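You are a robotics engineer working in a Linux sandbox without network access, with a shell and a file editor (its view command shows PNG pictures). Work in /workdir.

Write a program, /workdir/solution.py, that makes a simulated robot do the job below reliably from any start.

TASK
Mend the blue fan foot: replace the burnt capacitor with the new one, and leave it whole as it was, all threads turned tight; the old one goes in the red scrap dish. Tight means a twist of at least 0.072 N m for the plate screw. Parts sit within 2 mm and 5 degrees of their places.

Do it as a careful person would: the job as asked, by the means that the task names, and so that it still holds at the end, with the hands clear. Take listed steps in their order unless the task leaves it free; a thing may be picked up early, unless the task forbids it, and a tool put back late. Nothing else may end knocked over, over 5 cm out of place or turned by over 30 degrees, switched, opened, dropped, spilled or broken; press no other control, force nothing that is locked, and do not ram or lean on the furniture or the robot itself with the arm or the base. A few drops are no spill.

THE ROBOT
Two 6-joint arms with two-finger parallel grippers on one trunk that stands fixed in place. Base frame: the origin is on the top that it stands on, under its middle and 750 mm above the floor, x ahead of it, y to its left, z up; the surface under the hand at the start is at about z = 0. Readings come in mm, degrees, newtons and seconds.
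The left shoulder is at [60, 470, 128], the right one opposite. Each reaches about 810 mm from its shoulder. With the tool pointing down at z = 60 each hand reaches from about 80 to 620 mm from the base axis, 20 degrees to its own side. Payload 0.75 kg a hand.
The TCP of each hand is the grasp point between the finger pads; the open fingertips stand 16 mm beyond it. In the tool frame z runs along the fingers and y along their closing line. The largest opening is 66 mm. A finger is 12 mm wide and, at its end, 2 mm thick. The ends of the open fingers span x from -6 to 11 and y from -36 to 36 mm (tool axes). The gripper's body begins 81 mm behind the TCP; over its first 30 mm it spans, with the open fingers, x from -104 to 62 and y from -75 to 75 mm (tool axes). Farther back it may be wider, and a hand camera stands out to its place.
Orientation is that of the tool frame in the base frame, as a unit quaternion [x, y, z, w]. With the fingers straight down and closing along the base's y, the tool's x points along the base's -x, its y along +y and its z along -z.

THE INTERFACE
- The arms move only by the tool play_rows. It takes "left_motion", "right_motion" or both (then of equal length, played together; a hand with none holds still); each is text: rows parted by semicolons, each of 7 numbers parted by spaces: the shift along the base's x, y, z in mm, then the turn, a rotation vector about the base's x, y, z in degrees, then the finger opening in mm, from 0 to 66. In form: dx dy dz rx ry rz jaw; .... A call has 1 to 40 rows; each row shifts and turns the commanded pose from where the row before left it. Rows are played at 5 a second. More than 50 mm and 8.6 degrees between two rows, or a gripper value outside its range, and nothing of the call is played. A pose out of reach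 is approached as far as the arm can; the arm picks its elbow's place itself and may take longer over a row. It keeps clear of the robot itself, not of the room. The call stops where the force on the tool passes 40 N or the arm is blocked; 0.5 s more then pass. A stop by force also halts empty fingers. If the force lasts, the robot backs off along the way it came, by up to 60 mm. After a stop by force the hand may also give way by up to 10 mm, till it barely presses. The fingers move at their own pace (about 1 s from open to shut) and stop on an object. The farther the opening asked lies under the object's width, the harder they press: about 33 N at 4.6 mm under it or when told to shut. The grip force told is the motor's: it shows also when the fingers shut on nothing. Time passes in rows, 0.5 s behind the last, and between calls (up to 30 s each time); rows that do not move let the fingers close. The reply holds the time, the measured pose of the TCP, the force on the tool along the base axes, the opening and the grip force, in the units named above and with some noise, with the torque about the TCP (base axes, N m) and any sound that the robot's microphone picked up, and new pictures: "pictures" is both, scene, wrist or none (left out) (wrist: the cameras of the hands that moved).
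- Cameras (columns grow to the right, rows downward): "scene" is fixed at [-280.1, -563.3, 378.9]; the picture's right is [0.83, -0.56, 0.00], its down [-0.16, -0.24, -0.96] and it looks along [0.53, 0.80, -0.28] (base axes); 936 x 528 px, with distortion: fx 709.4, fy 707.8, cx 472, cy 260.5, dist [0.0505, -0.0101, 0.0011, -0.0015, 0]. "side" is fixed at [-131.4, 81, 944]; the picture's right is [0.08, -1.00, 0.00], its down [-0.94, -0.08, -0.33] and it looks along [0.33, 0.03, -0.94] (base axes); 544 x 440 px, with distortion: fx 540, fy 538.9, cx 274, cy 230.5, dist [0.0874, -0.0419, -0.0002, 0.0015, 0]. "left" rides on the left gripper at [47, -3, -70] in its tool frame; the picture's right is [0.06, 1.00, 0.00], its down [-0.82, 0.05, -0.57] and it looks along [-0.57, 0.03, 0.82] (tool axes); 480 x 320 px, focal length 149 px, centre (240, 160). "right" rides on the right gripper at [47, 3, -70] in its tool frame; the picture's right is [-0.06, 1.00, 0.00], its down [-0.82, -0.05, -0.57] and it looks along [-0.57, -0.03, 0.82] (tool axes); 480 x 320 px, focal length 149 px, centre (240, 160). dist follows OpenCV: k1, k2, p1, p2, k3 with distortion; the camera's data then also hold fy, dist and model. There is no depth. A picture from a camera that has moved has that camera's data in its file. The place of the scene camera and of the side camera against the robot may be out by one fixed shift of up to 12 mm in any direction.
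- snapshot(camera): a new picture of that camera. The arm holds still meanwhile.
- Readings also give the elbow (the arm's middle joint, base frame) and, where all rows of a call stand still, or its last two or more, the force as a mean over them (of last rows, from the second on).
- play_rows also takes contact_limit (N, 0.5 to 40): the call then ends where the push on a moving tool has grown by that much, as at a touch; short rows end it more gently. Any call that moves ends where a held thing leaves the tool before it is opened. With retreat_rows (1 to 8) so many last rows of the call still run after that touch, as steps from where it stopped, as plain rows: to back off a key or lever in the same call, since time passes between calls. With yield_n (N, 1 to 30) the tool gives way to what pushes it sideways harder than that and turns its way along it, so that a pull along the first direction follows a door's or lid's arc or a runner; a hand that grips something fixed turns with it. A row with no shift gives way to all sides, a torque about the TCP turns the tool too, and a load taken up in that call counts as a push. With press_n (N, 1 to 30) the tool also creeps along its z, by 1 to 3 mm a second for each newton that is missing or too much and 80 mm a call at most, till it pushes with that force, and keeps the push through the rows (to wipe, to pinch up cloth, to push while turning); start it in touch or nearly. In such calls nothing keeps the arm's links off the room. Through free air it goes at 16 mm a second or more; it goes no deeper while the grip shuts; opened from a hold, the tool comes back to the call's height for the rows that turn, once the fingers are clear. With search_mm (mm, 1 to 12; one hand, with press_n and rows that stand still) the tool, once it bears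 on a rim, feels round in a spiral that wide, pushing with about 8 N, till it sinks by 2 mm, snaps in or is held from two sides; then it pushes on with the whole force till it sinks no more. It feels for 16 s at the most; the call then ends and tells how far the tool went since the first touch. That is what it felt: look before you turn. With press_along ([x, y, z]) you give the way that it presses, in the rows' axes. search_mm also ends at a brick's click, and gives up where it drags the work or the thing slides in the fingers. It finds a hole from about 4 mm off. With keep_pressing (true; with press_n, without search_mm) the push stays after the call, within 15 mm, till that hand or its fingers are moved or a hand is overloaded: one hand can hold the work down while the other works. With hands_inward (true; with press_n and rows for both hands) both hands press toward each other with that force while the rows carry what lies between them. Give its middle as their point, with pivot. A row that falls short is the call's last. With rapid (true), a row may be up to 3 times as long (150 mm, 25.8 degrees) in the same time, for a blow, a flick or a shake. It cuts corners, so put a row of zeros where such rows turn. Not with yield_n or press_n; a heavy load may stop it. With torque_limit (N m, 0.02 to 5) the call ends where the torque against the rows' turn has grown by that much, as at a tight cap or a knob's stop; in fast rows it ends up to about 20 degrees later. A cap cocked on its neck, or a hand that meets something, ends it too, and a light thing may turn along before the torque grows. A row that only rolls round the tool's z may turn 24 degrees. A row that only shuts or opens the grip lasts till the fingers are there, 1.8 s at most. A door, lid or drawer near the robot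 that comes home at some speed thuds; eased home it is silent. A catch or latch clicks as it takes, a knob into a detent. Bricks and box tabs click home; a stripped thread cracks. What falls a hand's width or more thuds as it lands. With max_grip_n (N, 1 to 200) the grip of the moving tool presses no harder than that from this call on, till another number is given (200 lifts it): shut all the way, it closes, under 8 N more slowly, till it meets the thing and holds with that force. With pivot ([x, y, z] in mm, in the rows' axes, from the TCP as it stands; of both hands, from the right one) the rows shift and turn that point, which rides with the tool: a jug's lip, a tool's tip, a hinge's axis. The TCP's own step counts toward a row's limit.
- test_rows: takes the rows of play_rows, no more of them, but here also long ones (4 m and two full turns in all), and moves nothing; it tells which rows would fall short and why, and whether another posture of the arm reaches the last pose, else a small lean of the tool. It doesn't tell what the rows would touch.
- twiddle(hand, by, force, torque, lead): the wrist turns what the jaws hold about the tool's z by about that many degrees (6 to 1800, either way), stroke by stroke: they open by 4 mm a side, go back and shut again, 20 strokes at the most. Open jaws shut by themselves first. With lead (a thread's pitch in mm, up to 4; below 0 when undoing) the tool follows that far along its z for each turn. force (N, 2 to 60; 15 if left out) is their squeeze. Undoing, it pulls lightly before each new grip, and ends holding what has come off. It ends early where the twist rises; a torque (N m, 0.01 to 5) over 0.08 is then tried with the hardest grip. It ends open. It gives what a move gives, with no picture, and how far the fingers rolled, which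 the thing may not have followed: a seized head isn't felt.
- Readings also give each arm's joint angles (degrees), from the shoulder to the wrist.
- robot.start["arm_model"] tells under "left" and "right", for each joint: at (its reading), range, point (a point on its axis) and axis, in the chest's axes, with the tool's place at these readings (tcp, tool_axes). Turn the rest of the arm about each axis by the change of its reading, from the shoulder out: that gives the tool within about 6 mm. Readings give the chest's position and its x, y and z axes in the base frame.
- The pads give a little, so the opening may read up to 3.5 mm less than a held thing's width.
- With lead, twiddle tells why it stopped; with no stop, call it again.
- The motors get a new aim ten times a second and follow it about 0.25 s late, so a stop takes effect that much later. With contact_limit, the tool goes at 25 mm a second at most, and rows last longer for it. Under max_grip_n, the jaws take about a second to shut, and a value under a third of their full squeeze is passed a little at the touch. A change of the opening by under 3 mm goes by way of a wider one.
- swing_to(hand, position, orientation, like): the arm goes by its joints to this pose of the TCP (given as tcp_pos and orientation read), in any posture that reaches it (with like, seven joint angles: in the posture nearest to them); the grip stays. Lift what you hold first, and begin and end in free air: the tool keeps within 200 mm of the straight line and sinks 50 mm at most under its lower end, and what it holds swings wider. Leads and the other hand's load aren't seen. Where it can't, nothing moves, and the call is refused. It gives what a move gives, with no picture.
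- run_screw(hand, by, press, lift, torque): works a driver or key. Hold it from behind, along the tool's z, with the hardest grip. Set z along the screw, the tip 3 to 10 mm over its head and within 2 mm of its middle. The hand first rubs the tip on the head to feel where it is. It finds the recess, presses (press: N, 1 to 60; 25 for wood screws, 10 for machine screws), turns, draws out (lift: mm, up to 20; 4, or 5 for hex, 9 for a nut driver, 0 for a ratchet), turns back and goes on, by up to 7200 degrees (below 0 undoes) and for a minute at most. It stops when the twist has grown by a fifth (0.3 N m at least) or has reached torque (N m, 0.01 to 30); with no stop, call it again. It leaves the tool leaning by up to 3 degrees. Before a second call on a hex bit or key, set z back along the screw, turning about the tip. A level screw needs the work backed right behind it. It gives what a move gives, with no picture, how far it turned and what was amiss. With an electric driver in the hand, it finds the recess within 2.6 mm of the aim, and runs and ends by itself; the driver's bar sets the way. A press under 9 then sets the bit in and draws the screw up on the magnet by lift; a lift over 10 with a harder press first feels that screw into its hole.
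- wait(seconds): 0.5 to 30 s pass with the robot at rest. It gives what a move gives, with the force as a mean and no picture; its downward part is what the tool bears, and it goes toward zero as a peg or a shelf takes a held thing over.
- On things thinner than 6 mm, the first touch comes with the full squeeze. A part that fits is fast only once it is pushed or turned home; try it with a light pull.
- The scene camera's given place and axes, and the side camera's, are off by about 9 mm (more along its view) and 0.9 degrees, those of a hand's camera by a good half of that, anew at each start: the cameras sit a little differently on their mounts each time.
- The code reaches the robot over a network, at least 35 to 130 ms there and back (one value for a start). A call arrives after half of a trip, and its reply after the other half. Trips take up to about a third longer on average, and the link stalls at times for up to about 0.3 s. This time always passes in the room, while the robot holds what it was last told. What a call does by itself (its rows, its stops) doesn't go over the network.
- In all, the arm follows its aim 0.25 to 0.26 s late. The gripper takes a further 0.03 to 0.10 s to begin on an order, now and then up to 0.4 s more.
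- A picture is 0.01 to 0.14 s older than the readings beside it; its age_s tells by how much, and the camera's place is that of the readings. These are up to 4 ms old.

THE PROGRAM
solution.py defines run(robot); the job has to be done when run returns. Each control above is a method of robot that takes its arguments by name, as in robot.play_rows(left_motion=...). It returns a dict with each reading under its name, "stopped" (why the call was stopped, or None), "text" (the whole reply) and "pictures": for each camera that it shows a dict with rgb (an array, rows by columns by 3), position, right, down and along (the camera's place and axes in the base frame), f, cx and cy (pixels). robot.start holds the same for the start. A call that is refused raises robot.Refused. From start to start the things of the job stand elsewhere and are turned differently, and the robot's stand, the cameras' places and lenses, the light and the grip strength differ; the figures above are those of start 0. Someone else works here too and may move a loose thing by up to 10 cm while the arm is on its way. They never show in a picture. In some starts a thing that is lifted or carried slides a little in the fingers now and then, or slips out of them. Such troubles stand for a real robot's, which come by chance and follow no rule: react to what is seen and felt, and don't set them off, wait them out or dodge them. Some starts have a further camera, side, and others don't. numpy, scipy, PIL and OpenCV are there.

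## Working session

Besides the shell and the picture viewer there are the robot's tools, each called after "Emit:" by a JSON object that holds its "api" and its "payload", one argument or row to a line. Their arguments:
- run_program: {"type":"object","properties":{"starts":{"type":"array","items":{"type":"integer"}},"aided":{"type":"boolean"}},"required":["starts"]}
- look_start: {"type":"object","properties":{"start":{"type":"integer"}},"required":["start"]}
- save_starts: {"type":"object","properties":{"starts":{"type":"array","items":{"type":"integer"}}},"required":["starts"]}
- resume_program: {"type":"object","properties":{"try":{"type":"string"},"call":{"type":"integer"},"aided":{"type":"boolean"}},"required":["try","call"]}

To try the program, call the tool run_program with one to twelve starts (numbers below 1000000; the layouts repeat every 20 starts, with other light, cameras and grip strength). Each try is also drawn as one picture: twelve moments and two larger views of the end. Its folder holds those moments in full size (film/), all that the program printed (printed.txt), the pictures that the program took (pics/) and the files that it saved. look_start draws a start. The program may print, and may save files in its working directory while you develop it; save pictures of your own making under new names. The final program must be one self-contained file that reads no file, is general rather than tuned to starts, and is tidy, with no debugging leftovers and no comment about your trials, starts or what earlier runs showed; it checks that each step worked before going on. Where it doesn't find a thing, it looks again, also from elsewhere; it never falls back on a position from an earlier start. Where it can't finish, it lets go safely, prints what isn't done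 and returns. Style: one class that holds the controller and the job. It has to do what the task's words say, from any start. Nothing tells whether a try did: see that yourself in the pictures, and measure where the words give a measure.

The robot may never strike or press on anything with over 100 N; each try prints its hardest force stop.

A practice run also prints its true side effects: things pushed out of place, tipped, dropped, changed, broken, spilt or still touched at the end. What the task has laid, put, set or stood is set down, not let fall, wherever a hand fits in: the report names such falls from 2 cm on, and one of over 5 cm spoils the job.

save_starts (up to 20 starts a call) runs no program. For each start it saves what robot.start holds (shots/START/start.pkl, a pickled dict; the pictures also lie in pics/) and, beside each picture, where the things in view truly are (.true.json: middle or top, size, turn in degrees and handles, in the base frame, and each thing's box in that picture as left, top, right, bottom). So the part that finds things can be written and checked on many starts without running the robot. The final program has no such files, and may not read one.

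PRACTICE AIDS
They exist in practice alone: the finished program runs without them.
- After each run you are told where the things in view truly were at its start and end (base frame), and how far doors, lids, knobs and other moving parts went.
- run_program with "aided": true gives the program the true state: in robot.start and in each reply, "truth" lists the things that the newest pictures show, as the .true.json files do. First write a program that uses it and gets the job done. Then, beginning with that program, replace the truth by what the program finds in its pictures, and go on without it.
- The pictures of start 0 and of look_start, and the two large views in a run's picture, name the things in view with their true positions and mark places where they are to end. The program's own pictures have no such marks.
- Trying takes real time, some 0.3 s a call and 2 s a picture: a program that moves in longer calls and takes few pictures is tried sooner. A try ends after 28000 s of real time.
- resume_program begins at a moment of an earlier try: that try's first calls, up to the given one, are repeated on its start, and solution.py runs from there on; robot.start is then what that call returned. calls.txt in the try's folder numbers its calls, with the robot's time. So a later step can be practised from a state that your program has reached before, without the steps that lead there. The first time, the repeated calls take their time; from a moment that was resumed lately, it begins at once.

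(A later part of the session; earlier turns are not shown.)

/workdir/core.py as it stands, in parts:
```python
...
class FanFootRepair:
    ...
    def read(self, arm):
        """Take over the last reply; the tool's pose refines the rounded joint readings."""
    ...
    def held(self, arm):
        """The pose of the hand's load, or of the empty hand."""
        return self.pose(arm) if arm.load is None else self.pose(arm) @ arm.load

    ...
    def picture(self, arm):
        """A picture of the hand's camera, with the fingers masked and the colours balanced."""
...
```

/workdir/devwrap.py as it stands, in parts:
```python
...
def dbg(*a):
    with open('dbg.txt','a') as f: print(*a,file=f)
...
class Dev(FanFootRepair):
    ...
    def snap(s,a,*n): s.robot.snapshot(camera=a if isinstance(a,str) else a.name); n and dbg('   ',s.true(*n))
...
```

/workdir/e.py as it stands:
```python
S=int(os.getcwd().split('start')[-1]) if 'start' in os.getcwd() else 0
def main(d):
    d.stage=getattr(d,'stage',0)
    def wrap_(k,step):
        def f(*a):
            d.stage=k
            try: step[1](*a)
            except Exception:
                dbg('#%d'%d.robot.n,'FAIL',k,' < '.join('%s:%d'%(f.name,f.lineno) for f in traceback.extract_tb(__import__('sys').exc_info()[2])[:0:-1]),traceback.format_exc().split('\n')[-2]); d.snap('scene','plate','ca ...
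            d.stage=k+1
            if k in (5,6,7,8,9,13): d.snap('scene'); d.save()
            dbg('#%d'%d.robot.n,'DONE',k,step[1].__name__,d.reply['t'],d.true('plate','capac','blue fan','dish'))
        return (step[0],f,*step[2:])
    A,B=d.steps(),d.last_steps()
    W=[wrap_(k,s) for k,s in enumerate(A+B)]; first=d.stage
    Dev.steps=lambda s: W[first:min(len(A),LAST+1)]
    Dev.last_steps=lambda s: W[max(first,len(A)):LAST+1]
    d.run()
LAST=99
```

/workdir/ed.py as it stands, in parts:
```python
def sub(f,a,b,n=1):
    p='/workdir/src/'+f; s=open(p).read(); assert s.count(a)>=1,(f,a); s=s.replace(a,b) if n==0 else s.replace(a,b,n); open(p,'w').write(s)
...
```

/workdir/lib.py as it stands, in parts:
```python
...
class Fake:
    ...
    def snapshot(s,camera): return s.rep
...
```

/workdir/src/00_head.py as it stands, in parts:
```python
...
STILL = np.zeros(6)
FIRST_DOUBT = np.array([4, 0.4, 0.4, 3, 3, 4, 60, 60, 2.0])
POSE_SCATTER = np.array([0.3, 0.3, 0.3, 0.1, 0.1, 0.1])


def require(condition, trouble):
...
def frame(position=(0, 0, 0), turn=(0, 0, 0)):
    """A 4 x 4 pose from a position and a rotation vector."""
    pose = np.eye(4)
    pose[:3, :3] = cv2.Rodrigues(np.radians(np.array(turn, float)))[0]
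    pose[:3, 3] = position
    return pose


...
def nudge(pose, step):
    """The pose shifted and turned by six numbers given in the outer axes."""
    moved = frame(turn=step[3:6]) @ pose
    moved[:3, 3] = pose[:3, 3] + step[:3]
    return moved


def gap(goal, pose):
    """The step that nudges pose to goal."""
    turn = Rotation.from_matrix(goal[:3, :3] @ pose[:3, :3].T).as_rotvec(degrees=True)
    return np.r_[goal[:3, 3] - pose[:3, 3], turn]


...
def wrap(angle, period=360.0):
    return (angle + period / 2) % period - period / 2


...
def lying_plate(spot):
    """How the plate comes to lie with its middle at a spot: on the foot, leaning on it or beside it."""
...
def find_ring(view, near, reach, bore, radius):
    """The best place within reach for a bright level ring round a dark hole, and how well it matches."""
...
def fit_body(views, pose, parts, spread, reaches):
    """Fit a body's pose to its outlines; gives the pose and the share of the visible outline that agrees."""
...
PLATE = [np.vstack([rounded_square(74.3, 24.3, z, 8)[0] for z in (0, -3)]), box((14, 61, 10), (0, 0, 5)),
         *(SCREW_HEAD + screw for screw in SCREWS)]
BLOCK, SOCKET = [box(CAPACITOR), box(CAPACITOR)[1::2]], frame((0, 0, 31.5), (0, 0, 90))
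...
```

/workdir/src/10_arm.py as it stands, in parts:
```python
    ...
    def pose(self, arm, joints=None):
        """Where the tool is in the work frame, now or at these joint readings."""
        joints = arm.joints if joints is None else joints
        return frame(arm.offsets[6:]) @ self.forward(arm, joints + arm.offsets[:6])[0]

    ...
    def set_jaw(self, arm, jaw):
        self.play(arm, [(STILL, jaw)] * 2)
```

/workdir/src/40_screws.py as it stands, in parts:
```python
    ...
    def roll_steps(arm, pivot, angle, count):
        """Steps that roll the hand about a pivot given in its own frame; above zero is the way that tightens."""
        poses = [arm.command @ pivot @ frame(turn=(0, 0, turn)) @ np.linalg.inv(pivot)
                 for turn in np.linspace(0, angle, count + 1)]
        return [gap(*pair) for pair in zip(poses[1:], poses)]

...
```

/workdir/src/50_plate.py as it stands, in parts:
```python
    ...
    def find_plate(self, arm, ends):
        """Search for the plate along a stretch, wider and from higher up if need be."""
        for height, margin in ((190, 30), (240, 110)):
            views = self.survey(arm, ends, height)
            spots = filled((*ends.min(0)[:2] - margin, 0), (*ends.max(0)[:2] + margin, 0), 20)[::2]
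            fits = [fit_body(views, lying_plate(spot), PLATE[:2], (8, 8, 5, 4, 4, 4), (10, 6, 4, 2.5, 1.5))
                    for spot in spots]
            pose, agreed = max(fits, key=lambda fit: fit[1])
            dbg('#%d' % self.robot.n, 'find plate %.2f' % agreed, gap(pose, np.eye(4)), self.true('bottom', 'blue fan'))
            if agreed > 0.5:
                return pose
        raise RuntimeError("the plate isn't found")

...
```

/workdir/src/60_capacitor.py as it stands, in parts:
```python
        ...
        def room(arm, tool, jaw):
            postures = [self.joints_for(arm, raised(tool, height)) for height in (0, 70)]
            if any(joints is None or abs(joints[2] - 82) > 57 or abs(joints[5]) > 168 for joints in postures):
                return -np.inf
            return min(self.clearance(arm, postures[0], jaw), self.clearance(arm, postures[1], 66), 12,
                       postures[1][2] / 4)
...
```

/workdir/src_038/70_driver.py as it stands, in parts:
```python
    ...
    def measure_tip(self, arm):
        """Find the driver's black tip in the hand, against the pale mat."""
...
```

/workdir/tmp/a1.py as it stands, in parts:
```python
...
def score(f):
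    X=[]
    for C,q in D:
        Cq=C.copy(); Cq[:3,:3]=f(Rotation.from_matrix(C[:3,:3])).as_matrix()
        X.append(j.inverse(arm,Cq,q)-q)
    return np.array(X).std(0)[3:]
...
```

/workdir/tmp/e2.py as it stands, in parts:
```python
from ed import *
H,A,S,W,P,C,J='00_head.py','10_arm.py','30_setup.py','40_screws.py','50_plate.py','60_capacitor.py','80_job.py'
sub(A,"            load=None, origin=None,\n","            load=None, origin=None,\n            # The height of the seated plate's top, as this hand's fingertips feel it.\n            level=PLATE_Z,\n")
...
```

```bash
cd /workdir && cat src/60_capacitor.py src/70_driver.py src/80_job.py src/90_tail.py
```

```text
    # ------------------------------------------------------------------ the capacitors

    def see_capacitor(self, view, near, reach):
        """The best place within reach for the new capacitor, darker and cooler than the ground round it; and its score."""
        red, green, blue = cv2.split(np.log(view.colour + 10))
        cool = blue - 0.3 * red - 0.9 * green
        grey = view.free * (abs(blue - red - 0.13) < 0.22) * (abs(green - red - 0.03) < 0.1) * (green < 4.75)
        grey *= 1 - cover(view, FOOT)
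        if self.plate is not None:
            grey *= 1 - cover(view, place(self.plate, PLATE[0]))
        if self.holder is not None:
            grey *= 1 - cover(view, np.vstack([circle(19, self.holder + [0, 0, z]) for z in (25, 130)]))
        layers, local, best = cv2.merge([cool, cool ** 2, grey]), grid(reach + 25, 1.5), (None, 0.0)
        for yaw in range(0, 180, 9):
            middle = frame((*near[:2], 0), (0, 0, yaw))
            places, toward = place(middle, local), place(np.linalg.inv(middle), view.camera[:3, 3]) - local
            places[..., 2] += MAT_Z * (2 * abs(places[..., :2]) < TRAY).all(2)
            ground, top = top_view(view, cool, places), top_view(view, layers, places + [0, 0, CAPACITOR[2]])
            mean, square, share = cv2.split(cv2.blur(top, (7, 23)))
            sides = mean - np.array([
                np.where(sign * toward[..., axis] > CAPACITOR[axis] / 2,
                         *(np.roll(cv2.blur(plan, strip), -sign * out, axis) for plan in (ground, top[..., 0])))
                for axis, strip, out in ((0, (9, 3), 14), (1, (3, 23), 7)) for sign in (-1, 1)])
            score = (sides.min(0) + sides.mean(0)) / (2 * np.sqrt(abs(square - mean ** 2)) + 0.03)
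            score *= (share > 0.85) & (sides.min(0) > 0.01) & (abs(places[..., 0] - 30) < 147)
            score *= np.linalg.norm(local, axis=2) < reach
            _, peak, _, (j, i) = cv2.minMaxLoc(score)
            if peak > best[1]:
                best = frame(places[i, j] + [0, 0, CAPACITOR[2] / 2], (0, 0, yaw)), peak
        return best

    def plan_grip(self, pose, goals):
        """The arm, grip, width and goal that move a capacitor from its pose to one of the goals with most room."""
        def room(arm, tool, jaw):
            postures = [self.joints_for(arm, raised(tool, height)) for height in (0, 70)]
            if any(joints is None or abs(joints[2] - 82) > 57 or abs(joints[5]) > 168 for joints in postures):
                return -np.inf
            return min(self.clearance(arm, postures[0], jaw), self.clearance(arm, postures[1], 66), 12,
                       postures[1][2] / 4)
        best = 0, None
        for rise, tilt, turn in product((3, 7), (0, -15, 15, -30, 30, -45, 45), (0, 180, 90, 270)):
            grip = frame((0, 0, rise), (0, 0, turn)) @ frame(turn=(0, 180 + tilt, 0)) @ frame((-PAD_X, 0, 2 - TIP))
            width = CAPACITOR[0] if turn % 180 else CAPACITOR[1]
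            merit = 14 - abs(tilt) / 12 - width / 7 - rise / 2
            for arm, goal in product((self.left, self.right), goals):
                if merit + 12 > best[0]:
                    least = min(room(arm, pose @ grip, width + 15), room(arm, goal @ grip, width + 11))
                    if least > 1 and merit + least > best[0]:
                        best = merit + least, (arm, grip, width, goal)
        require(best[1], "no hand gets at the capacitor")
        return best[1]

    def find_dish(self, arm):
        for x, y in ((0, 150), (30, 215), (90, 90), (-40, 90), (60, 280)):
            self.travel(arm, upright((x, y, 250), -90), arm.jaw if arm.load is not None else 66)
            view = self.picture(arm)
            for pose, *sizes in patches(view, view.red > 0.06, 24):
                if np.abs(np.subtract(sizes, DISH)).max() < 15:
                    self.dish = pose
                    return
        raise RuntimeError("the red dish isn't found")

    def pull_old_capacitor(self, arm, helper):
        """Pull the burnt capacitor with one hand while the other holds the foot down."""
        self.unsettle()
        self.inspect(arm)
        grip = frame((0, 0, 38.5), (-30, 0, 0)) @ upright((0, 0, 0), -90) @ frame((-PAD_X, 0, -10))
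        self.move(arm, frame((0, 200, 120)) @ grip, jaw=34)
        self.inspect(helper)
        wall = frame((-77.5, -45, 42), (25, 0, 0)) @ upright((0, 0, 0), 90) @ frame((-PAD_X, 0, 0))
        self.move(helper, raised(wall, 43), jaw=30)
        self.move(helper, raised(wall, 5), 10, learn=False)
        self.set_jaw(helper, 0)
        require(helper.opening > 2, "the foot can't be held down")
        require(self.grasp(arm, grip, 34, CAPACITOR[1]), "the burnt capacitor can't be gripped")
        self.hold(arm, np.linalg.inv(SOCKET) @ grip)
        self.move(arm, raised(self.pose(arm), 24), 3, learn=False)
        self.carry(arm, raised(SOCKET, 50), 15)
        self.set_jaw(helper, 30)
        self.move(helper, raised(wall, 60), learn=False)
        self.park(helper)

    def scrap_old_capacitor(self):
        arm = self.use(self.left)
        if arm.load is None:
            self.pull_old_capacitor(arm, self.right)
        for _ in range(3):
            goal = frame(np.r_[self.dish[:2, 3], DISH_Z + CAPACITOR[2] / 2] - SOCKET[:3, 3]) @ SOCKET
            self.carry(arm, raised(goal, 57))
            view = self.picture(arm)
            floor = project(view, view.camera, circle(24, np.r_[goal[:2, 3], DISH_Z]))
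            visible = sample(view.free * (1 - cover(view, place(self.held(arm), 1.2 * BLOCK[0]))), floor) > 0.5
            dbg('#%d' % self.robot.n, 'dish', visible.sum(), np.mean(sample(view.red, floor[visible]) > 0.04))
            if np.mean(sample(view.red, floor[visible]) > 0.04) > 0.8:
                self.release(arm, self.lower(arm, goal), 28)
                return
            self.find_dish(arm)
        raise RuntimeError("the red dish doesn't stay in one place")

    def spot_capacitor(self, arm, near):
        """Take a picture and fit the new capacitor's top close to a pose; None if it isn't there."""
        view = self.picture(arm)
        pose, score = self.see_capacitor(view, near[:3, 3], 30)
        dbg('#%d' % self.robot.n, 'spot %.1f' % score, pose is not None and gap(pose, np.eye(4)))
        if score < 2.2:
            return None
        pose = min((pose, pose @ frame(turn=(0, 0, 180))), key=lambda p: abs(gap(p, near)[5]))
        pose, agreed = fit_body([view], pose, BLOCK, (2, 2, 0.5, 0.1, 0.1, 5), (2.5, 1.5, 1.5))
        dbg('     fit %.2f' % agreed, gap(pose, np.eye(4)), self.true('new cap'))
        return pose if agreed * score > 1.5 else None

    def scout_capacitor(self, arm, x, y):
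        """Look for the new capacitor round a place, then from straight above what seems to be it; None if it isn't."""
        self.travel(self.use(arm), upright((x, y, OVERHEAD_Z if abs(y) > 100 else 170), -90 * arm.side), 66)
        pose, score = self.see_capacitor(self.picture(arm), (x, y), 150)
        dbg('#%d' % self.robot.n, 'scout %.1f' % score, pose is not None and gap(pose, np.eye(4)))
        for height in (150, OVERHEAD_Z) if score > 1.4 else ():
            above = upright((*pose[:2, 3], height), -90 * arm.side) @ frame((-40, 0, 0))
            joints = self.joints_for(arm, above)
            if joints is not None and self.clearance(arm, joints, 66) > 12:
                self.travel(arm, above)
                return self.spot_capacitor(arm, pose)
        return self.spot_capacitor(arm, pose) if score > 2.2 else None

    def pick_capacitor(self):
        """Search the table for the new capacitor and pick it up."""
        for scout, x, y in 2 * ((self.left, 40, 130), (self.left, 110, 30), (self.right, 10, -150),
                                (self.right, 100, -60), (self.right, -20, -240), (self.left, 60, 230)):
            pose = self.scout_capacitor(scout, x, y)
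            if pose is None:
                continue
            arm, grip, width, self.socket = self.plan_grip(pose, [SOCKET, SOCKET @ frame(turn=(0, 0, 180))])
            dbg('plan', arm.name, width, Rotation.from_matrix((grip @ frame(turn=(0, 180, 0)))[:3, :3]).as_euler('ZYX', degrees=True))
            for height in (70, 35):
                self.travel(self.use(arm), raised(pose @ grip, height), 66)
                seen = self.spot_capacitor(arm, pose)
                pose = pose if seen is None else seen
            if seen is not None and self.grasp(arm, pose @ grip, width + 15, width):
                self.hold(arm, grip)
                self.move(arm, raised(self.pose(arm), 70), 15)
                return
        raise RuntimeError("the new capacitor isn't found")

    def fit_new_capacitor(self):
        if self.left.load is None and self.right.load is None:
            self.pick_capacitor()
        arm, goal = self.right if self.left.load is None else self.left, self.socket
        self.travel(arm, raised(goal, 55) @ np.linalg.inv(arm.load))
        self.unsettle()
        self.inspect(arm)
        self.see_load(arm, BLOCK, 0.15)
        self.travel(arm, raised(goal, 50) @ np.linalg.inv(arm.load))
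        self.look(arm)
        self.carry(arm, raised(goal, 25), 15)
        self.steer(arm, raised(goal, 13)[:3, 3])
        self.sounds, below = "", raised(goal, -7)[:3, 3]
        push = self.touch_down(arm, below)
        dbg('peck', push, self.held(arm)[:3, 3], self.true('new cap', 'blue fan'), self.sounds)
        if "snap" not in self.sounds:
            self.swirl(arm, below, 6)
            dbg('peck swirl', self.held(arm)[:3, 3], self.true('new cap', 'blue fan'), self.sounds, arm.force)
            push += self.touch_down(arm, below)
        while push < (12 if "snap" in self.sounds else 18):
            self.press(arm, 7)
            push += 7
        dbg('peck', push, self.held(arm)[:3, 3], self.true('new cap', 'blue fan'), self.sounds)
        if "snap" not in self.sounds:
            self.press(arm, -push)
            self.carry(arm, raised(goal, 25), 10, learn=False)
            self.empty_hand(arm)
            raise RuntimeError("the new capacitor doesn't snap into its socket")
        self.release(arm, push, arm.opening + 12)

    # ------------------------------------------------------------------ the screwdriver

    def see_cap(self, arm, near, within):
        """The middle of the screwdriver's red cap, if it shows near this place."""
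        view = self.picture(arm)
        for pose, length, width in patches(view, view.red > 0.06, CAP_Z):
            if 25 < width <= length < 45 and np.linalg.norm(pose[:2, 3] - near[:2]) < within:
                return pose[:3, 3]
        return None

    def find_driver(self, arm):
        """Find the screwdriver that stands on the right half of the tray, and end above it."""
        for x, y in ((0, -170), (40, -220), (-40, -140)):
            self.travel(arm, upright((x, y, PARK_Z), 90), 66)
            cap = self.see_cap(arm, (0, -220), 125)
            if cap is not None:
                self.move(arm, upright((*cap[:2], OVERHEAD_Z), DRIVER_YAW))
                cap = self.see_cap(arm, cap, 8)
            if cap is not None:
                self.holder = np.r_[cap[:2], HOLDER_Z]
                return
        raise RuntimeError("the screwdriver isn't found")

    def take_driver(self, arm):
        self.find_driver(arm)
        grip = upright((*self.holder[:2], HANDLE_Z), DRIVER_YAW)
        self.move(arm, raised(grip, 10), 20)
        self.steer(arm, grip[:3, 3], 3)
        self.set_jaw(arm, 0)
        require(20 < arm.opening < 38, "the screwdriver's handle was missed")
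        self.hold(arm, frame((0, 0, DRIVER_TIP_Z - self.pose(arm)[2, 3])))
        arm.origin = None
        self.move(arm, raised(self.pose(arm), 98), 8)
        self.measure_tip(arm)

    def measure_tip(self, arm):
        """Find the driver's black tip in the hand, against the pale mat."""
        length = arm.load[2, 3]
        self.move(arm, upright((15, -200, 240), DRIVER_YAW))
        view = self.picture(arm)
        around = np.mgrid[-6:6:0.1, -6:6:0.1].reshape(2, -1).T + project(view, arm.mount, (0, 0, length))
        bar = ndimage.gaussian_filter(np.log(view.light + 10), (0.9, 1.3), order=(2, 0))
        pixel = around[np.argmax(ndimage.map_coordinates(bar, around.T[::-1]))]
        ray = arm.mount[:3, :3] @ np.r_[(pixel - view.centre) / view.f, 1]
        arm.load = frame(arm.mount[:3, 3] + ray * (length - 6 - arm.mount[2, 3]) / ray[2] + [-1.2, 0, 6])
        return view

    def return_driver(self, arm):
        """Stand the screwdriver in its holder again."""
        for aside in PECKS:
            view = self.measure_tip(arm)
            self.holder, score = find_ring(view, self.holder, 14, 4, 10)
            dbg(self.holder, score, arm.load[:3,3])
            mouth = frame(self.holder + aside) @ upright((0, 0, 0), DRIVER_YAW)
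            self.carry(arm, raised(mouth, 14))
            self.steer(arm, raised(mouth, 3)[:3, 3])
            if not self.touch_down(arm, raised(mouth, -7)[:3, 3], 6):
                break
            self.carry(arm, raised(mouth, 14))
        else:
            raise RuntimeError("the screwdriver doesn't go into its holder")
        home = raised(mouth, DRIVER_TIP_Z - HOLDER_Z)
        self.carry(arm, raised(home, 4), 6, learn=False)
        self.touch_down(arm, raised(home, -2)[:3, 3])
        arm.load = None
        self.set_jaw(arm, 66)
        self.move(arm, raised(self.pose(arm), OVERHEAD_Z - HANDLE_Z), 20)

    def tighten(self, screw):
        """Set the driver into a screw and turn till the twist is well over what is asked."""
        arm = self.use(self.right)
        if arm.load is None:
            self.take_driver(arm)
        for aside in PECKS:
            head = upright(screw + aside + [0, 0, PLATE_Z + HEAD_HEIGHT], 115)
            self.travel(arm, raised(head, 22) @ np.linalg.inv(arm.load))
            self.unsettle(0.6, 0.3)
            self.look(arm)
            self.carry(arm, raised(head, 14))
            self.steer(arm, raised(head, 3)[:3, 3])
            push = self.touch_down(arm, raised(head, -8)[:3, 3], 3)
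            self.press(arm, 8)
            j = arm.joints[5]; p0 = self.held(arm)[:3, 3] - screw
            free = self.play(arm, [(step, 0) for step in self.roll_steps(arm, arm.load, 180, 30)], torque_limit=TWIST)
            astray = np.linalg.norm(self.held(arm)[:2, 3] - screw[:2])
            dbg('#%d' % self.robot.n, 'tighten', screw[:2], p0, self.held(arm)[:3, 3] - screw, not free, '%.0f' % (arm.joints[5] - j))
            if free:
                self.press(arm, -8 - push)
            self.move(arm, raised(self.pose(arm), 28), learn=False)
            self.swing(arm, arm.joints)
            if not free and astray < 4.5:
                return
        self.measure_tip(arm)
        raise RuntimeError("a screw doesn't get tight")

    # ------------------------------------------------------------------ the job

    def draw_tray(self):
        """Find the foot, and slide its tray to where both hands reach all screws."""
        self.recover()
        self.calibrate(self.use(self.left), (175, 35))
        self.slide_tray(WORK_Y + self.left.offsets[7])
        self.plate_level = self.feel_plate(self.left)

    def ready_right_hand(self):
        self.calibrate(self.use(self.right), -self.left.offsets[6:8] - [0, 15])
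        self.find_driver(self.right)

    def empty_hand(self, arm):
        """Put what the hand still holds back where it was taken."""
        if arm.load is not None and arm.origin is None:
            self.return_driver(arm)
        elif arm.load is not None:
            self.travel(arm, raised(arm.origin, 60) @ np.linalg.inv(arm.load))
            self.release(arm, self.lower(arm, arm.origin), arm.opening + 10)

    def return_tray(self):
        if abs(self.tray_shift) > 10:
            self.slide_tray(-self.tray_shift)

    def recover(self):
        """Get both hands into free air, with their commands known."""
        for arm in (self.left, self.right):
            if arm.load is None:
                self.set_jaw(arm, min(arm.opening + 12, 66))
            if self.held(arm)[2, 3] < 95:
                self.shift(arm, (0, 0, 100 - self.held(arm)[2, 3]))
            self.swing(arm, arm.joints)

    def attempt(self, words, action, *arguments):
        """Do one step of the job, several times if need be; False if it doesn't work."""
        for again in range(5):
            try:
                if again:
                    self.recover()
                action(*arguments)
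                return True
            except (RuntimeError, self.robot.Refused) as trouble:
                print(f"Trouble with {words}: {trouble}.")
        return False

    def steps(self):
        return [("finding the fan foot", self.draw_tray),
                ("finding the screwdriver", self.ready_right_hand),
                *(("undoing the screws", self.spin_screw, screw, UNDO) for screw in SCREWS[::-1]),
                ("taking the plate off", self.take_plate_off),
                ("putting the burnt capacitor in the dish", self.scrap_old_capacitor),
                ("fitting the new capacitor", self.fit_new_capacitor),
                ("putting the plate back", self.put_plate_back),
                *(("running the screws in", self.spin_screw, screw, RUN_IN) for screw in SCREWS),
                *(("tightening the screws", self.tighten, screw) for screw in SCREWS[[2, 1, 0, 3]]),
                ("putting the screwdriver back", self.empty_hand, self.right),
                ("sliding the tray back", self.return_tray)]

    def last_steps(self):
        return [*(("putting down what a hand holds", self.empty_hand, arm) for arm in (self.left, self.right)),
                *(("drawing the hands back", self.park, arm) for arm in (self.left, self.right))]

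    def run(self):
        undone = self.steps()
        while undone and self.attempt(*undone[0]):
            undone.pop(0)
        undone += [step for step in self.last_steps() if not self.attempt(*step)]
        if undone:
            print("Not done:", ", ".join(dict.fromkeys(step[0] for step in undone)))
        else:
            print("The fan foot is mended.")


def run(robot):
    FanFootRepair(robot).run()
```

```bash
cd /workdir && cp -r src src_039b && cat chk.py ed.py && cat > tmp/e3.py <<'EOF'
from ed import *
sub('70_driver.py', "            j = arm.joints[5]; p0 = self.held(arm)[:3, 3] - screw\n", "            j = arm.joints[5]; p0 = self.held(arm)[:3, 3] - screw  # dbg(\n")
sub('60_capacitor.py', "fit the new capacitor's top close to a pose", "fit the new capacitor close to a pose")
EOF
PYTHONPATH=. python3 tmp/e3.py
cat > mk.sh <<'EOF'
#!/bin/bash
# mk.sh [experiment file]: build solution.py
cd /workdir
python3 - <<'PY'
import glob,re
parts=[open(f).read().strip('\n') for f in sorted(glob.glob('src/*.py'))]
t='\n\n'.join(parts[:-1])+'\n\n\n'+parts[-1]+'\n'
open('core.py','w').write(t)
open('clean.py','w').write(''.join(l for l in t.splitlines(True) if 'dbg(' not in l))
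PY
if [ -n "$1" ]; then cat core.py devwrap.py $1 > solution.py; else cp clean.py solution.py; fi
python3 -m py_compile solution.py clean.py; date
EOF
./mk.sh e.py; awk 'length>120 {print FILENAME": "FNR": "$0}' clean.py; python3 chk.py clean.py; wc clean.py
```

```text
import ast,builtins,sys,re
src=open(sys.argv[1]).read(); t=ast.parse(src)
import symtable
top=symtable.symtable(src,'x','exec'); G={s.get_name() for s in top.get_symbols() if s.is_assigned() or s.is_imported() or s.is_namespace()}
def walk(tb):
    for s in tb.get_symbols():
        if s.is_global() and s.get_name() not in G and not hasattr(builtins,s.get_name()): print('undefined',s.get_name(),'in',tb.get_name())
        if tb.get_type()=='function' and s.is_local() and not s.is_referenced() and s.get_name() not in('_','self') and len(re.findall(r'\b%s\b'%re.escape(s.get_name()),seg.get(tb.get_name(),'x x')))==1: print('unused',s.get_name(),'in',tb.get_name())
    for c in tb.get_children(): walk(c)
seg={n.name:ast.get_source_segment(src,n) for n in ast.walk(t) if isinstance(n,ast.FunctionDef)}
walk(top)
M=set(seg)|set(re.findall(r'self\.(\w+)(?:, \w+)? =',src))
print('no attr',set(re.findall(r'self\.(\w+)',src))-M,'| once',[n for n in G|set(seg) if len(re.findall(r'\b%s\b'%n,src))==1 and n!='__init__'])
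print('long',[i+1 for i,l in enumerate(src.split('\n')) if len(l)>120])
def sub(f,a,b,n=1):
    p='/workdir/src/'+f; s=open(p).read(); assert s.count(a)>=1,(f,a); s=s.replace(a,b) if n==0 else s.replace(a,b,n); open(p,'w').write(s)
def cut(f,a,b,new=''):
    p='/workdir/src/'+f; s=open(p).read(); i=s.index(a); j=s.index(b,i) if b else len(s); open(p,'w').write(s[:i]+new+s[j:])
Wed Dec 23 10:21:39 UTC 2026
clean.py: 500:                 room.append(np.hypot(np.hypot(*(body - self.holder)[:, :2].T), np.maximum(body[:, 2] - 198, 0)) - radius)
clean.py: 741:         """Learn how the camera sits on the hand, and where the foot is; the search begins at a spot in the base frame."""
clean.py: 949:             pose, agreed = fit_body([self.picture(arm)], self.plate, PLATE[:2], (5, 5, 3, 2, 2, 3), (10, 6, 4, 2.5, 1.5))
clean.py: 1015:         """The best place within reach for the new capacitor, darker and cooler than the ground round it; and its score."""
unused score in return_driver
no attr set() | once []
long [500, 741, 949, 1015]
 1344  8692 71183 clean.py
```

```bash
cd /workdir && grep -h -E '^\[ *-?[0-9.]+ +-[0-9.]+ +83' runs/03[789]_*/dbg.txt | awk -F']' '{print $2}' | awk '{printf "%.2f ", $1}'; echo; grep -h tighten runs/039_*/dbg.txt | grep -v DONE | head -50 | cut -c1-120
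```

```text
0.54 0.66 0.60 0.52 0.68 0.58 0.63 0.68 0.53 0.56 0.70 0.56 0.61 0.55 0.66 0.53 0.52 0.58 0.50 0.57 0.58 0.53 0.62 0.69 0.68 0.63 0.53 0.67 0.64 
#474 tighten [ 55.00 -55.00] [-0.24  0.46 51.81] [-1.41 -1.60 50.56] True 72
#490 tighten [-55.00  55.00] [ 1.01 -0.68 51.34] [ 0.42 -0.91 50.64] True 64
#508 tighten [55.00 55.00] [ 0.43  0.14 51.03] [-1.75 -1.00 49.96] True 94
#525 tighten [-55.00 -55.00] [ 0.27  0.35 53.67] [-0.66 -1.50 50.46] True 82
#471 tighten [ 55.00 -55.00] [-0.37  0.20 50.93] [-0.55 -0.39 50.93] True 18
#488 tighten [-55.00  55.00] [ 0.21  0.18 52.68] [-1.00 -0.07 51.32] False 179
#507 tighten [-55.00  55.00] [-0.05  0.44 51.21] [ 0.49 -0.12 51.21] True 85
#525 tighten [55.00 55.00] [-0.30  0.23 51.59] [ 0.01 -0.51 50.90] True 65
#542 tighten [-55.00 -55.00] [-0.49 -0.45 51.79] [-0.53 -1.45 51.00] True 29
#480 tighten [ 55.00 -55.00] [-0.09  0.27 51.72] [ 0.23  0.31 51.13] True 23
#497 tighten [-55.00  55.00] [-0.50 -0.08 51.98] [-0.40 -1.52 51.05] True 79
#514 tighten [55.00 55.00] [ 0.24  0.30 51.57] [-1.29 -1.54 50.66] True 85
#532 tighten [-55.00 -55.00] [-0.19  0.71 54.08] [-1.67 -2.28 50.94] True 80
#500 tighten [ 55.00 -55.00] [-0.51  0.02 52.08] [-0.85 -0.72 51.00] True 36
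#516 tighten [-55.00  55.00] [-0.53  0.00 52.81] [-0.91 -0.23 51.59] True 155
#534 tighten [55.00 55.00] [-0.38 -0.48 51.60] [-0.86  0.12 50.55] True 169
#551 tighten [-55.00 -55.00] [-0.55  0.43 52.48] [-0.36 -0.04 51.58] True 22
#473 tighten [ 55.00 -55.00] [ 0.01  0.58 51.46] [-0.01  0.28 50.63] True 34
#489 tighten [-55.00  55.00] [ 0.24  0.19 51.13] [-0.27 -0.45 49.92] True 163
#508 tighten [55.00 55.00] [ 0.09  0.25 51.19] [-0.13 -0.72 50.16] True 91
#528 tighten [-55.00 -55.00] [ 0.27  0.10 51.13] [ 0.11 -0.37 50.39] True 62
#518 tighten [ 55.00 -55.00] [ 0.30  0.40 51.94] [-0.56 -1.22 50.75] True 99
#535 tighten [-55.00  55.00] [ 0.05  1.26 51.95] [ 1.11 -0.63 51.08] True 93
#552 tighten [55.00 55.00] [ 0.41  0.78 51.56] [ 0.03 -1.53 50.59] True 101
#569 tighten [-55.00 -55.00] [ 0.51  0.26 51.97] [ 0.79 -0.04 51.18] True 26
#468 tighten [ 55.00 -55.00] [-0.33  0.14 50.64] [-0.41  0.19 50.65] True 11
#486 tighten [-55.00  55.00] [-0.28 -0.28 51.69] [-0.20 -1.59 50.51] True 50
#504 tighten [55.00 55.00] [ 0.64 -0.59 51.22] [-0.68 -1.67 51.04] True 77
#523 tighten [-55.00 -55.00] [ 0.87 -0.09 51.58] [ 0.61 -0.05 50.89] True 19
#470 tighten [ 55.00 -55.00] [-0.15  0.56 51.73] [ 0.07 -0.39 50.70] True 97
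#486 tighten [-55.00  55.00] [ 0.01  0.39 51.90] [-0.13 -0.86 50.91] True 84
#504 tighten [55.00 55.00] [ 0.35  0.60 51.36] [-0.13 -1.03 50.47] True 43
#520 tighten [-55.00 -55.00] [ 0.42 -0.09 50.80] [ 0.35 -0.43 50.81] True 10
#472 tighten [ 55.00 -55.00] [-0.35  0.30 51.91] [ 0.29 -0.33 50.75] True 90
#487 tighten [-55.00  55.00] [ 0.12 -0.88 52.23] [-0.11 -1.55 51.46] True 174
#504 tighten [55.00 55.00] [-0.12  0.23 51.40] [ 0.20 -0.24 50.75] True 56
#522 tighten [-55.00 -55.00] [ 0.32  0.04 52.34] [ 0.28 -0.05 51.21] True 45
#472 tighten [ 55.00 -55.00] [-0.32  0.06 50.48] [-0.31  0.07 50.40] True 22
#489 tighten [-55.00  55.00] [-0.14 -0.14 51.39] [ 0.60 -0.64 50.80] True 80
#506 tighten [55.00 55.00] [-0.17  0.36 50.72] [-0.52 -0.35 49.84] True 64
#523 tighten [-55.00 -55.00] [-0.09  0.64 51.78] [-0.07  0.43 50.73] True 90
#463 tighten [ 55.00 -55.00] [-0.22  0.28 51.24] [ 0.21  0.74 51.25] True 21
#478 tighten [-55.00  55.00] [ 0.47  0.12 50.85] [-0.79 -1.36 49.68] True 82
#493 tighten [55.00 55.00] [ 0.37 -1.23 51.26] [-0.79 -1.30 50.27] True 63
#511 tighten [-55.00 -55.00] [ 0.08 -0.13 50.53] [-1.42 -0.83 49.81] True 101
```

```bash
cd /workdir && ls runs/039_start343; cat > tmp/tq.py <<'EOF'
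import pickle,glob,numpy as np
for d in sorted(glob.glob('runs/039_*'))[:12]:
    L=pickle.load(open(d+'/log.pkl','rb')); out=[]
    for a,b in zip(L,L[1:]):
        c=b.get('call')
        if c and 'torque_limit' in c[1]:
            out.append('%4.0f° %.2f>%.2f F%.0f'%(b['right_joint angles'][-1]-a['right_joint angles'][-1],a['right_moment'][2],b['right_moment'][2],b['right_force'][2]))
            st=b['stopped']
    print(d[-3:],' | '.join(out))
    del L
print(st)
EOF
./py tmp/tq.py
```

```text
calls.txt
dbg.txt
film
film.png
log.pkl
moves.txt
pics
printed.txt
solution.py
340   72° -0.04>-0.08 F-0 |   64° -0.01>-0.05 F-1 |   94° 0.02>-0.03 F0 |   82° 0.01>-0.04 F0
341   18° 0.00>-0.06 F0 |  179° 0.02>0.06 F8 |   85° -0.05>0.01 F-2 |   65° -0.04>-0.01 F1 |   29° -0.01>-0.07 F0
343   23° -0.03>-0.03 F4 |   80° 0.03>0.00 F2 |   85° 0.05>-0.05 F0 |   80° 0.00>0.02 F-1
344   36° 0.03>-0.03 F-1 |  155° -0.03>-0.04 F-2 |  169° -0.01>-0.05 F1 |   22° -0.01>-0.04 F1
345   34° -0.02>-0.03 F0 |  163° 0.00>-0.07 F-1 |   91° 0.00>-0.07 F-2 |   62° 0.00>-0.05 F-0
352   99° 0.00>0.00 F-0 |   93° 0.03>-0.03 F-0 |  100° 0.00>-0.03 F2 |   26° -0.07>-0.05 F-1
354   11° 0.01>-0.06 F-0 |   50° 0.02>-0.06 F0 |   77° 0.01>-0.03 F1 |   19° 0.00>-0.04 F-1
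355   97° 0.02>-0.05 F4 |   84° -0.01>-0.02 F1 |   43° 0.02>-0.06 F-2 |   10° 0.00>-0.03 F-2
356 
357   90° 0.01>-0.04 F1 |  174° -0.05>-0.02 F-1 |   56° -0.02>-0.04 F-2 |   45° 0.04>-0.04 F-1
358   22° -0.03>-0.08 F4 |   80° -0.01>-0.10 F-1 |   64° 0.04>-0.03 F1 |   90° -0.01>-0.04 F-0
359   22° 0.06>-0.06 F0 |   82° -0.02>-0.05 F1 |   63° -0.04>-0.03 F-2 |  101° -0.03>-0.03 F-1
stopped in row 19 (right hand): the torque grew by the amount asked; the commanded pose is now the measured one
```

```bash
cd /workdir && cat > tmp/tq2.py <<'EOF'
import pickle,glob,numpy as np
L=pickle.load(open('runs/039_start354/log.pkl','rb'))
T=[r for r in L if r.get('truth')]
for r in (T[0],T[-1]):
    for t in r['truth']:
        if 'screw' in t['name'] or 'plate' in t['name']: print({k:v for k,v in t.items() if k not in('box',)})
    print()
EOF
./py tmp/tq2.py | cut -c1-260; cat runs/039_start354/printed.txt; tail -3 runs/039_start354/calls.txt | cut -c1-200; grep -l torque_limit runs/0[0-3]*/solution.py | head -20
```

```text
{'name': 'bottom plate', 'centre': [185.0, 80.0, 55.0], 'size': [149.0, 149.0, 13.0], 'yaw': -90.0, 'tilt': 0, 'foot_top_z': [48.0, 61.0]}
{'name': 'plate screw', 'centre': [130.0, 135.0, 47.0], 'size': [9.0, 9.0, 14.0], 'yaw': -90.0, 'tilt': 0, 'foot_top_z': [40.0, 54.0]}
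{'name': 'plate screw', 'centre': [240.0, 135.0, 47.0], 'size': [9.0, 9.0, 14.0], 'yaw': -90.0, 'tilt': 0, 'foot_top_z': [40.0, 54.0]}
{'name': 'plate screw', 'centre': [130.0, 25.0, 47.0], 'size': [9.0, 9.0, 14.0], 'yaw': -90.0, 'tilt': 0, 'foot_top_z': [40.0, 54.0]}
{'name': 'plate screw', 'centre': [240.0, 25.0, 47.0], 'size': [9.0, 9.0, 14.0], 'yaw': -90.0, 'tilt': 0, 'foot_top_z': [40.0, 54.0]}
{'name': 'cross screwdriver', 'centre': [257.0, -125.0, 112.0], 'size': [204.0, 34.0, 31.0], 'yaw': 176.0, 'tilt': 86, 'foot_top_z': [9.0, 215.0], 'handles': [[262.0, -125.0, 169.0]]}

{'name': 'bottom plate', 'centre': [183.0, 79.0, 54.0], 'size': [149.0, 149.0, 13.0], 'yaw': -90.0, 'tilt': 0, 'foot_top_z': [48.0, 61.0]}
{'name': 'plate screw', 'centre': [129.0, 135.0, 47.0], 'size': [9.0, 9.0, 14.0], 'yaw': 18.0, 'tilt': 0, 'foot_top_z': [40.0, 54.0]}
{'name': 'plate screw', 'centre': [239.0, 133.0, 47.0], 'size': [9.0, 9.0, 14.0], 'yaw': -96.0, 'tilt': 0, 'foot_top_z': [40.0, 54.0]}
{'name': 'plate screw', 'centre': [127.0, 25.0, 47.0], 'size': [9.0, 9.0, 14.0], 'yaw': -43.0, 'tilt': 0, 'foot_top_z': [40.0, 54.0]}
{'name': 'plate screw', 'centre': [237.0, 23.0, 47.0], 'size': [9.0, 9.0, 14.0], 'yaw': -34.0, 'tilt': 0, 'foot_top_z': [40.0, 54.0]}
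{'name': 'cross screwdriver', 'centre': [250.0, -127.0, 112.0], 'size': [204.0, 34.0, 31.0], 'yaw': -168.0, 'tilt': 87, 'foot_top_z': [9.0, 216.0], 'handles': [[254.0, -126.0, 169.0]]}

The fan foot is mended.
588 1322.2 s snapshot
589 1326.9 s play_rows
590 1328.7 s play_rows
runs/018_start0/solution.py
runs/020_start0/solution.py
runs/020_start20/solution.py
runs/020_start40/solution.py
runs/029_start101/solution.py
runs/030_start101/solution.py
runs/031_start101/solution.py
runs/031_start102/solution.py
runs/031_start103/solution.py
runs/031_start104/solution.py
runs/031_start110/solution.py
runs/031_start119/solution.py
runs/033_start200/solution.py
runs/033_start201/solution.py
runs/033_start208/solution.py
runs/033_start211/solution.py
runs/033_start212/solution.py
runs/033_start213/solution.py
runs/033_start215/solution.py
runs/033_start218/solution.py
```

```bash
cd /workdir && grep -v '^  !' runs/020_start0/dbg.txt | tail -40 | cut -c1-200; cat > tmp/tq3.py <<'EOF'
import pickle,glob,numpy as np
for d in sorted(glob.glob('runs/039_*'))[:12]:
    L=pickle.load(open(d+'/log.pkl','rb'))
    idx=[i for i,b in enumerate(L) if b.get('call') and 'torque_limit' in b['call'][1]]
    if not idx: continue
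    def yaws(rs):
        for r in rs:
            s=[t for t in r.get('truth') or [] if t['name']=='plate screw']
            if len(s)==4: return np.array([t['yaw'] for t in s])
    a=yaws(L[:idx[0]][::-1]); b=yaws(L[::-1]); z=yaws(L)
    print(d[-3:],'start',z,'by fingers',(z-a+180)%360-180,'by driver',(z-b+180)%360-180, 'added',(a-b+30)%360-30)
    del L
EOF
./py tmp/tq3.py
```

```text
#8 look right 0.95 [-1.52 -0.75 -0.13  0.16 -0.64  0.24]
#10 look right 0.92 [ 0.40  0.28  0.06 -0.08  0.19  0.06]
#12 look right 0.96 [-1.62 -1.50  0.21 -0.12 -0.39 -0.07]
#14 look right 0.93 [ 0.21  0.41  0.17  0.03 -0.02 -0.10]
driver [  70.00 -205.00  112.00] [  73.00 -205.00  169.00] [  72.00 -205.00  150.00]
#22 grip t 35.1 [  72.95 -205.66  149.83] [59.93 -0.12  2.84] F [ 0.90 -0.10 -0.40] Mz -0.05 o 27.5
#27 look right 0.92 [ 0.58  0.41  1.78 -0.13 -0.17  0.01]
#29 look right 0.82 [-0.03  0.45 -0.21  0.19 -0.10 -0.14]
#38 over t 53.6 [ 54.80 -54.72 199.29] [60.05  0.06  0.05] F [-0.50  0.00 -0.30] Mz -0.05 o 27.4
#39 rs t 78.0 [ 53.29 -68.09 147.90] [71.05 31.62 -2.00] F [ 1.30 -0.20 -2.70] Mz -0.03 o 25.1
[(130.0, 85.0, 47.0, -90.0, 0), (240.0, 85.0, 47.0, -90.0, 0), (130.0, -25.0, 47.0, -90.0, 0), (240.0, -25.0, 47.0, -90.0, 0)]
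#42 rs t 99.2 [ 32.05 -41.55 111.55] [ 55.43   9.62 -37.27] F [ 0.80  4.60 -2.00] Mz 0.03 o 23.7
[(133.0, 85.0, 47.0, -90.0, 0), (243.0, 84.0, 47.0, -90.0, 0), (132.0, -25.0, 47.0, -90.0, 0), (242.0, -26.0, 47.0, -90.0, 0)]
#45 rs t 126.2 [63.22 -8.32 94.89] [-138.87   44.84  -63.17] F [ 0.90  2.80 -3.50] Mz -0.01 o 23.4
[(131.0, 81.0, 47.0, -88.0, 0), (241.0, 83.0, 47.0, -89.0, 0), (133.0, -29.0, 47.0, -89.0, 0), (243.0, -27.0, 47.0, -89.0, 0)]
#48 rs t 148.8 [ 97.24   8.08 104.50] [-134.91   49.93  -30.98] F [-0.50  5.40 -0.70] Mz -0.64 o 23.4
[(131.0, 81.0, 47.0, -88.0, 0), (241.0, 83.0, 47.0, -89.0, 0), (133.0, -29.0, 47.0, -89.0, 0), (242.0, -27.0, 47.0, -89.0, 0)]
340 start [-90. -90. -90. -90.] by fingers [-103.  -86.  -84.  -96.] by driver [-90. -64. -73. -84.] added [13. 22. 11. 12.]
341 start [-90. -90. -90. -90.] by fingers [126. -27. -56. -66.] by driver [ 14.  -6. -41. -52.] added [248.  21.  15.  14.]
343 start [-90. -90. -90. -90.] by fingers [-92. -89. -94. -58.] by driver [-79. -75. -80. -45.] added [13. 14. 14. 13.]
344 start [-90. -90. -90. -90.] by fingers [ 126. -174.  -56.  -50.] by driver [-94. -80. -44. -33.] added [140.  94.  12.  17.]
345 start [-90. -90. -90. -90.] by fingers [ 173. -114.  -16.  -50.] by driver [-88. -70.  -8. -37.] added [99. 44.  8. 13.]
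352 start [-90. -90. -90. -90.] by fingers [-86. -79. -56. -84.] by driver [-67. -60. -44. -61.] added [19. 19. 12. 23.]
354 start [-90. -90. -90. -90.] by fingers [-124.   -9.  -56.  -67.] by driver [-108.    6.  -47.  -56.] added [16. 15.  9. 11.]
355 start [-90. -90. -90. -90.] by fingers [ -85. -140.  -68.  -84.] by driver [ -73. -117.  -57.  -63.] added [12. 23. 11. 21.]
357 start [-90. -90. -90. -90.] by fingers [ -87. -125.  -37.  -95.] by driver [ -75. -106.  -26.  -72.] added [12. 19. 11. 23.]
358 start [-90. -90. -90. -90.] by fingers [-100. -121. -133.  -63.] by driver [-80. -96. -70. -48.] added [20. 25. 63. 15.]
359 start [-90. -90. -90. -90.] by fingers [ -86. -110.  -73.  -71.] by driver [-74. -93. -54. -48.] added [12. 17. 19. 23.]
```

```bash
cd /workdir && cat > tmp/e4.py <<'EOF'
from ed import *
sub('10_arm.py', """                room.append(np.hypot(np.hypot(*(body - self.holder)[:, :2].T), np.maximum(body[:, 2] - 198, 0)) - radius)
""", """                aside = np.hypot(*(body - self.holder)[:, :2].T)
                room.append(np.hypot(aside, np.maximum(body[:, 2] - 198, 0)) - radius)
""")
sub('30_setup.py', "Learn how the camera sits on the hand, and where the foot is; the search begins at a spot in the base frame.", "Learn how the camera sits on the hand, and where the foot is; spot is a first guess in the base frame.")
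sub('50_plate.py', """            pose, agreed = fit_body([self.picture(arm)], self.plate, PLATE[:2], (5, 5, 3, 2, 2, 3), (10, 6, 4, 2.5, 1.5))
""", """            pose, agreed = fit_body([self.picture(arm)], self.plate, PLATE[:2], (5, 5, 3, 2, 2, 3), NARROWING)
""")
sub('50_plate.py', """            fits = [fit_body(views, lying_plate(spot), PLATE[:2], (8, 8, 5, 4, 4, 4), (10, 6, 4, 2.5, 1.5))
                    for spot in spots]
""", """            fits = [fit_body(views, lying_plate(spot), PLATE[:2], (8, 8, 5, 4, 4, 4), NARROWING) for spot in spots]
""")
sub('00_head.py', "POSE_SCATTER = np.array([0.3, 0.3, 0.3, 0.1, 0.1, 0.1])\n", "POSE_SCATTER = np.array([0.3, 0.3, 0.3, 0.1, 0.1, 0.1])\nNARROWING = (10, 6, 4, 2.5, 1.5)  # How many pixels away edges are sought, round by round.\n")
sub('60_capacitor.py', "The best place within reach for the new capacitor, darker and cooler than the ground round it; and its score.", "The likeliest pose within reach of the new capacitor, darker and cooler than the ground; and its score.")
sub('70_driver.py', """            view = self.measure_tip(arm)
            self.holder, score = find_ring(view, self.holder, 14, 4, 10)
""", """            seen, score = find_ring(self.measure_tip(arm), self.holder, 14, 4, 10)
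            self.holder = seen if score > 0.3 else self.holder
""")
EOF
PYTHONPATH=. python3 tmp/e4.py
cp e.py e_plain.py
cat e_plain.py > e_stress.py; cat >> e_stress.py <<'EOF'
ERR={360:(4,0),361:(0,4),362:(-3,-3),363:(3,-3),364:(-4,0),366:(0,-4),368:(2.5,2.5)}
BIAS={364:1.3,365:1.3,366:-1.3,367:-1.3}
_see=Dev.see_load
def see_load(s,arm,parts,give):
    _see(s,arm,parts,give)
    if parts is BLOCK and S in ERR and not getattr(s,'erred',0):
        s.erred=1; arm.load=np.linalg.inv(s.pose(arm))@frame((*ERR[S],0))@s.held(arm); dbg('ERR',ERR[S])
Dev.see_load=see_load
_fm=Dev.fit_mount
def fit_mount(s,arm,views):
    m,a=_fm(s,arm,views); m=m.copy(); m[2,3]+=BIAS.get(S,0); return m,a
Dev.fit_mount=fit_mount
_play=Dev.play
def play(s,arm,rows,**o):
    r=_play(s,arm,rows,**o)
    if 'torque_limit' in o and not r:
        out=[]; tot=0; j0=arm.joints[5]
        def yaws():
            s.robot.snapshot(camera='scene'); return np.array([t['yaw'] for t in s.robot.truth if t['name']=='plate screw'])
        y0=yaws()
        for k in range(14):
            _play(s,arm,[(st,0) for st in s.roll_steps(arm,arm.load,1.0,1)]+[(STILL,0)]*3); tot+=1
            m=abs(arm.moment[2])
            if m>0.09:
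                y=yaws(); out.append('%d:%.2f/%s'%(tot,m,int(np.abs(wrap(y-y0)).max()) if len(y)==len(y0)>0 else '?'))
            if m>0.2: break
        dbg('TQ',' '.join(out),'j6 %.1f'%(arm.joints[5]-j0))
        _play(s,arm,[(st,0) for st in s.roll_steps(arm,arm.load,-tot,2)]+[(STILL,0)])
    return r
Dev.play=play
_carry=Dev.carry
def carry(s,arm,goal,speed=25.0,learn=True):
    if {369:9,370:6}.get(S)==s.stage and speed==25 and not getattr(s,'dropped',0):
        s.dropped=1; before=s.held(arm); f={369:0.25,370:0.75}[S]
        _carry(s,arm,nudge(before,f*gap(goal,before)),speed,learn); load,arm.load=arm.load,None
        s.set_jaw(arm,22); s.set_jaw(arm,0); dbg('DROP'); s.snap('scene','plate'); arm.load=load; now=s.held(arm)
    _carry(s,arm,goal,speed,learn)
Dev.carry=carry
_pick=Dev.pick_capacitor
def pick_capacitor(s):
    _pick(s)
    if S==371 and not getattr(s,'dropped',0):
        s.dropped=1; arm=s.right if s.left.load is None else s.left; load,arm.load=arm.load,None
        s.set_jaw(arm,arm.opening+8); s.set_jaw(arm,0); dbg('DROP'); s.snap('scene','capac'); arm.load=load
Dev.pick_capacitor=pick_capacitor
EOF
./mk.sh e_stress.py; python3 chk.py clean.py
```

```text
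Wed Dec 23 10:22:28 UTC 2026
no attr set() | once []
long []
```

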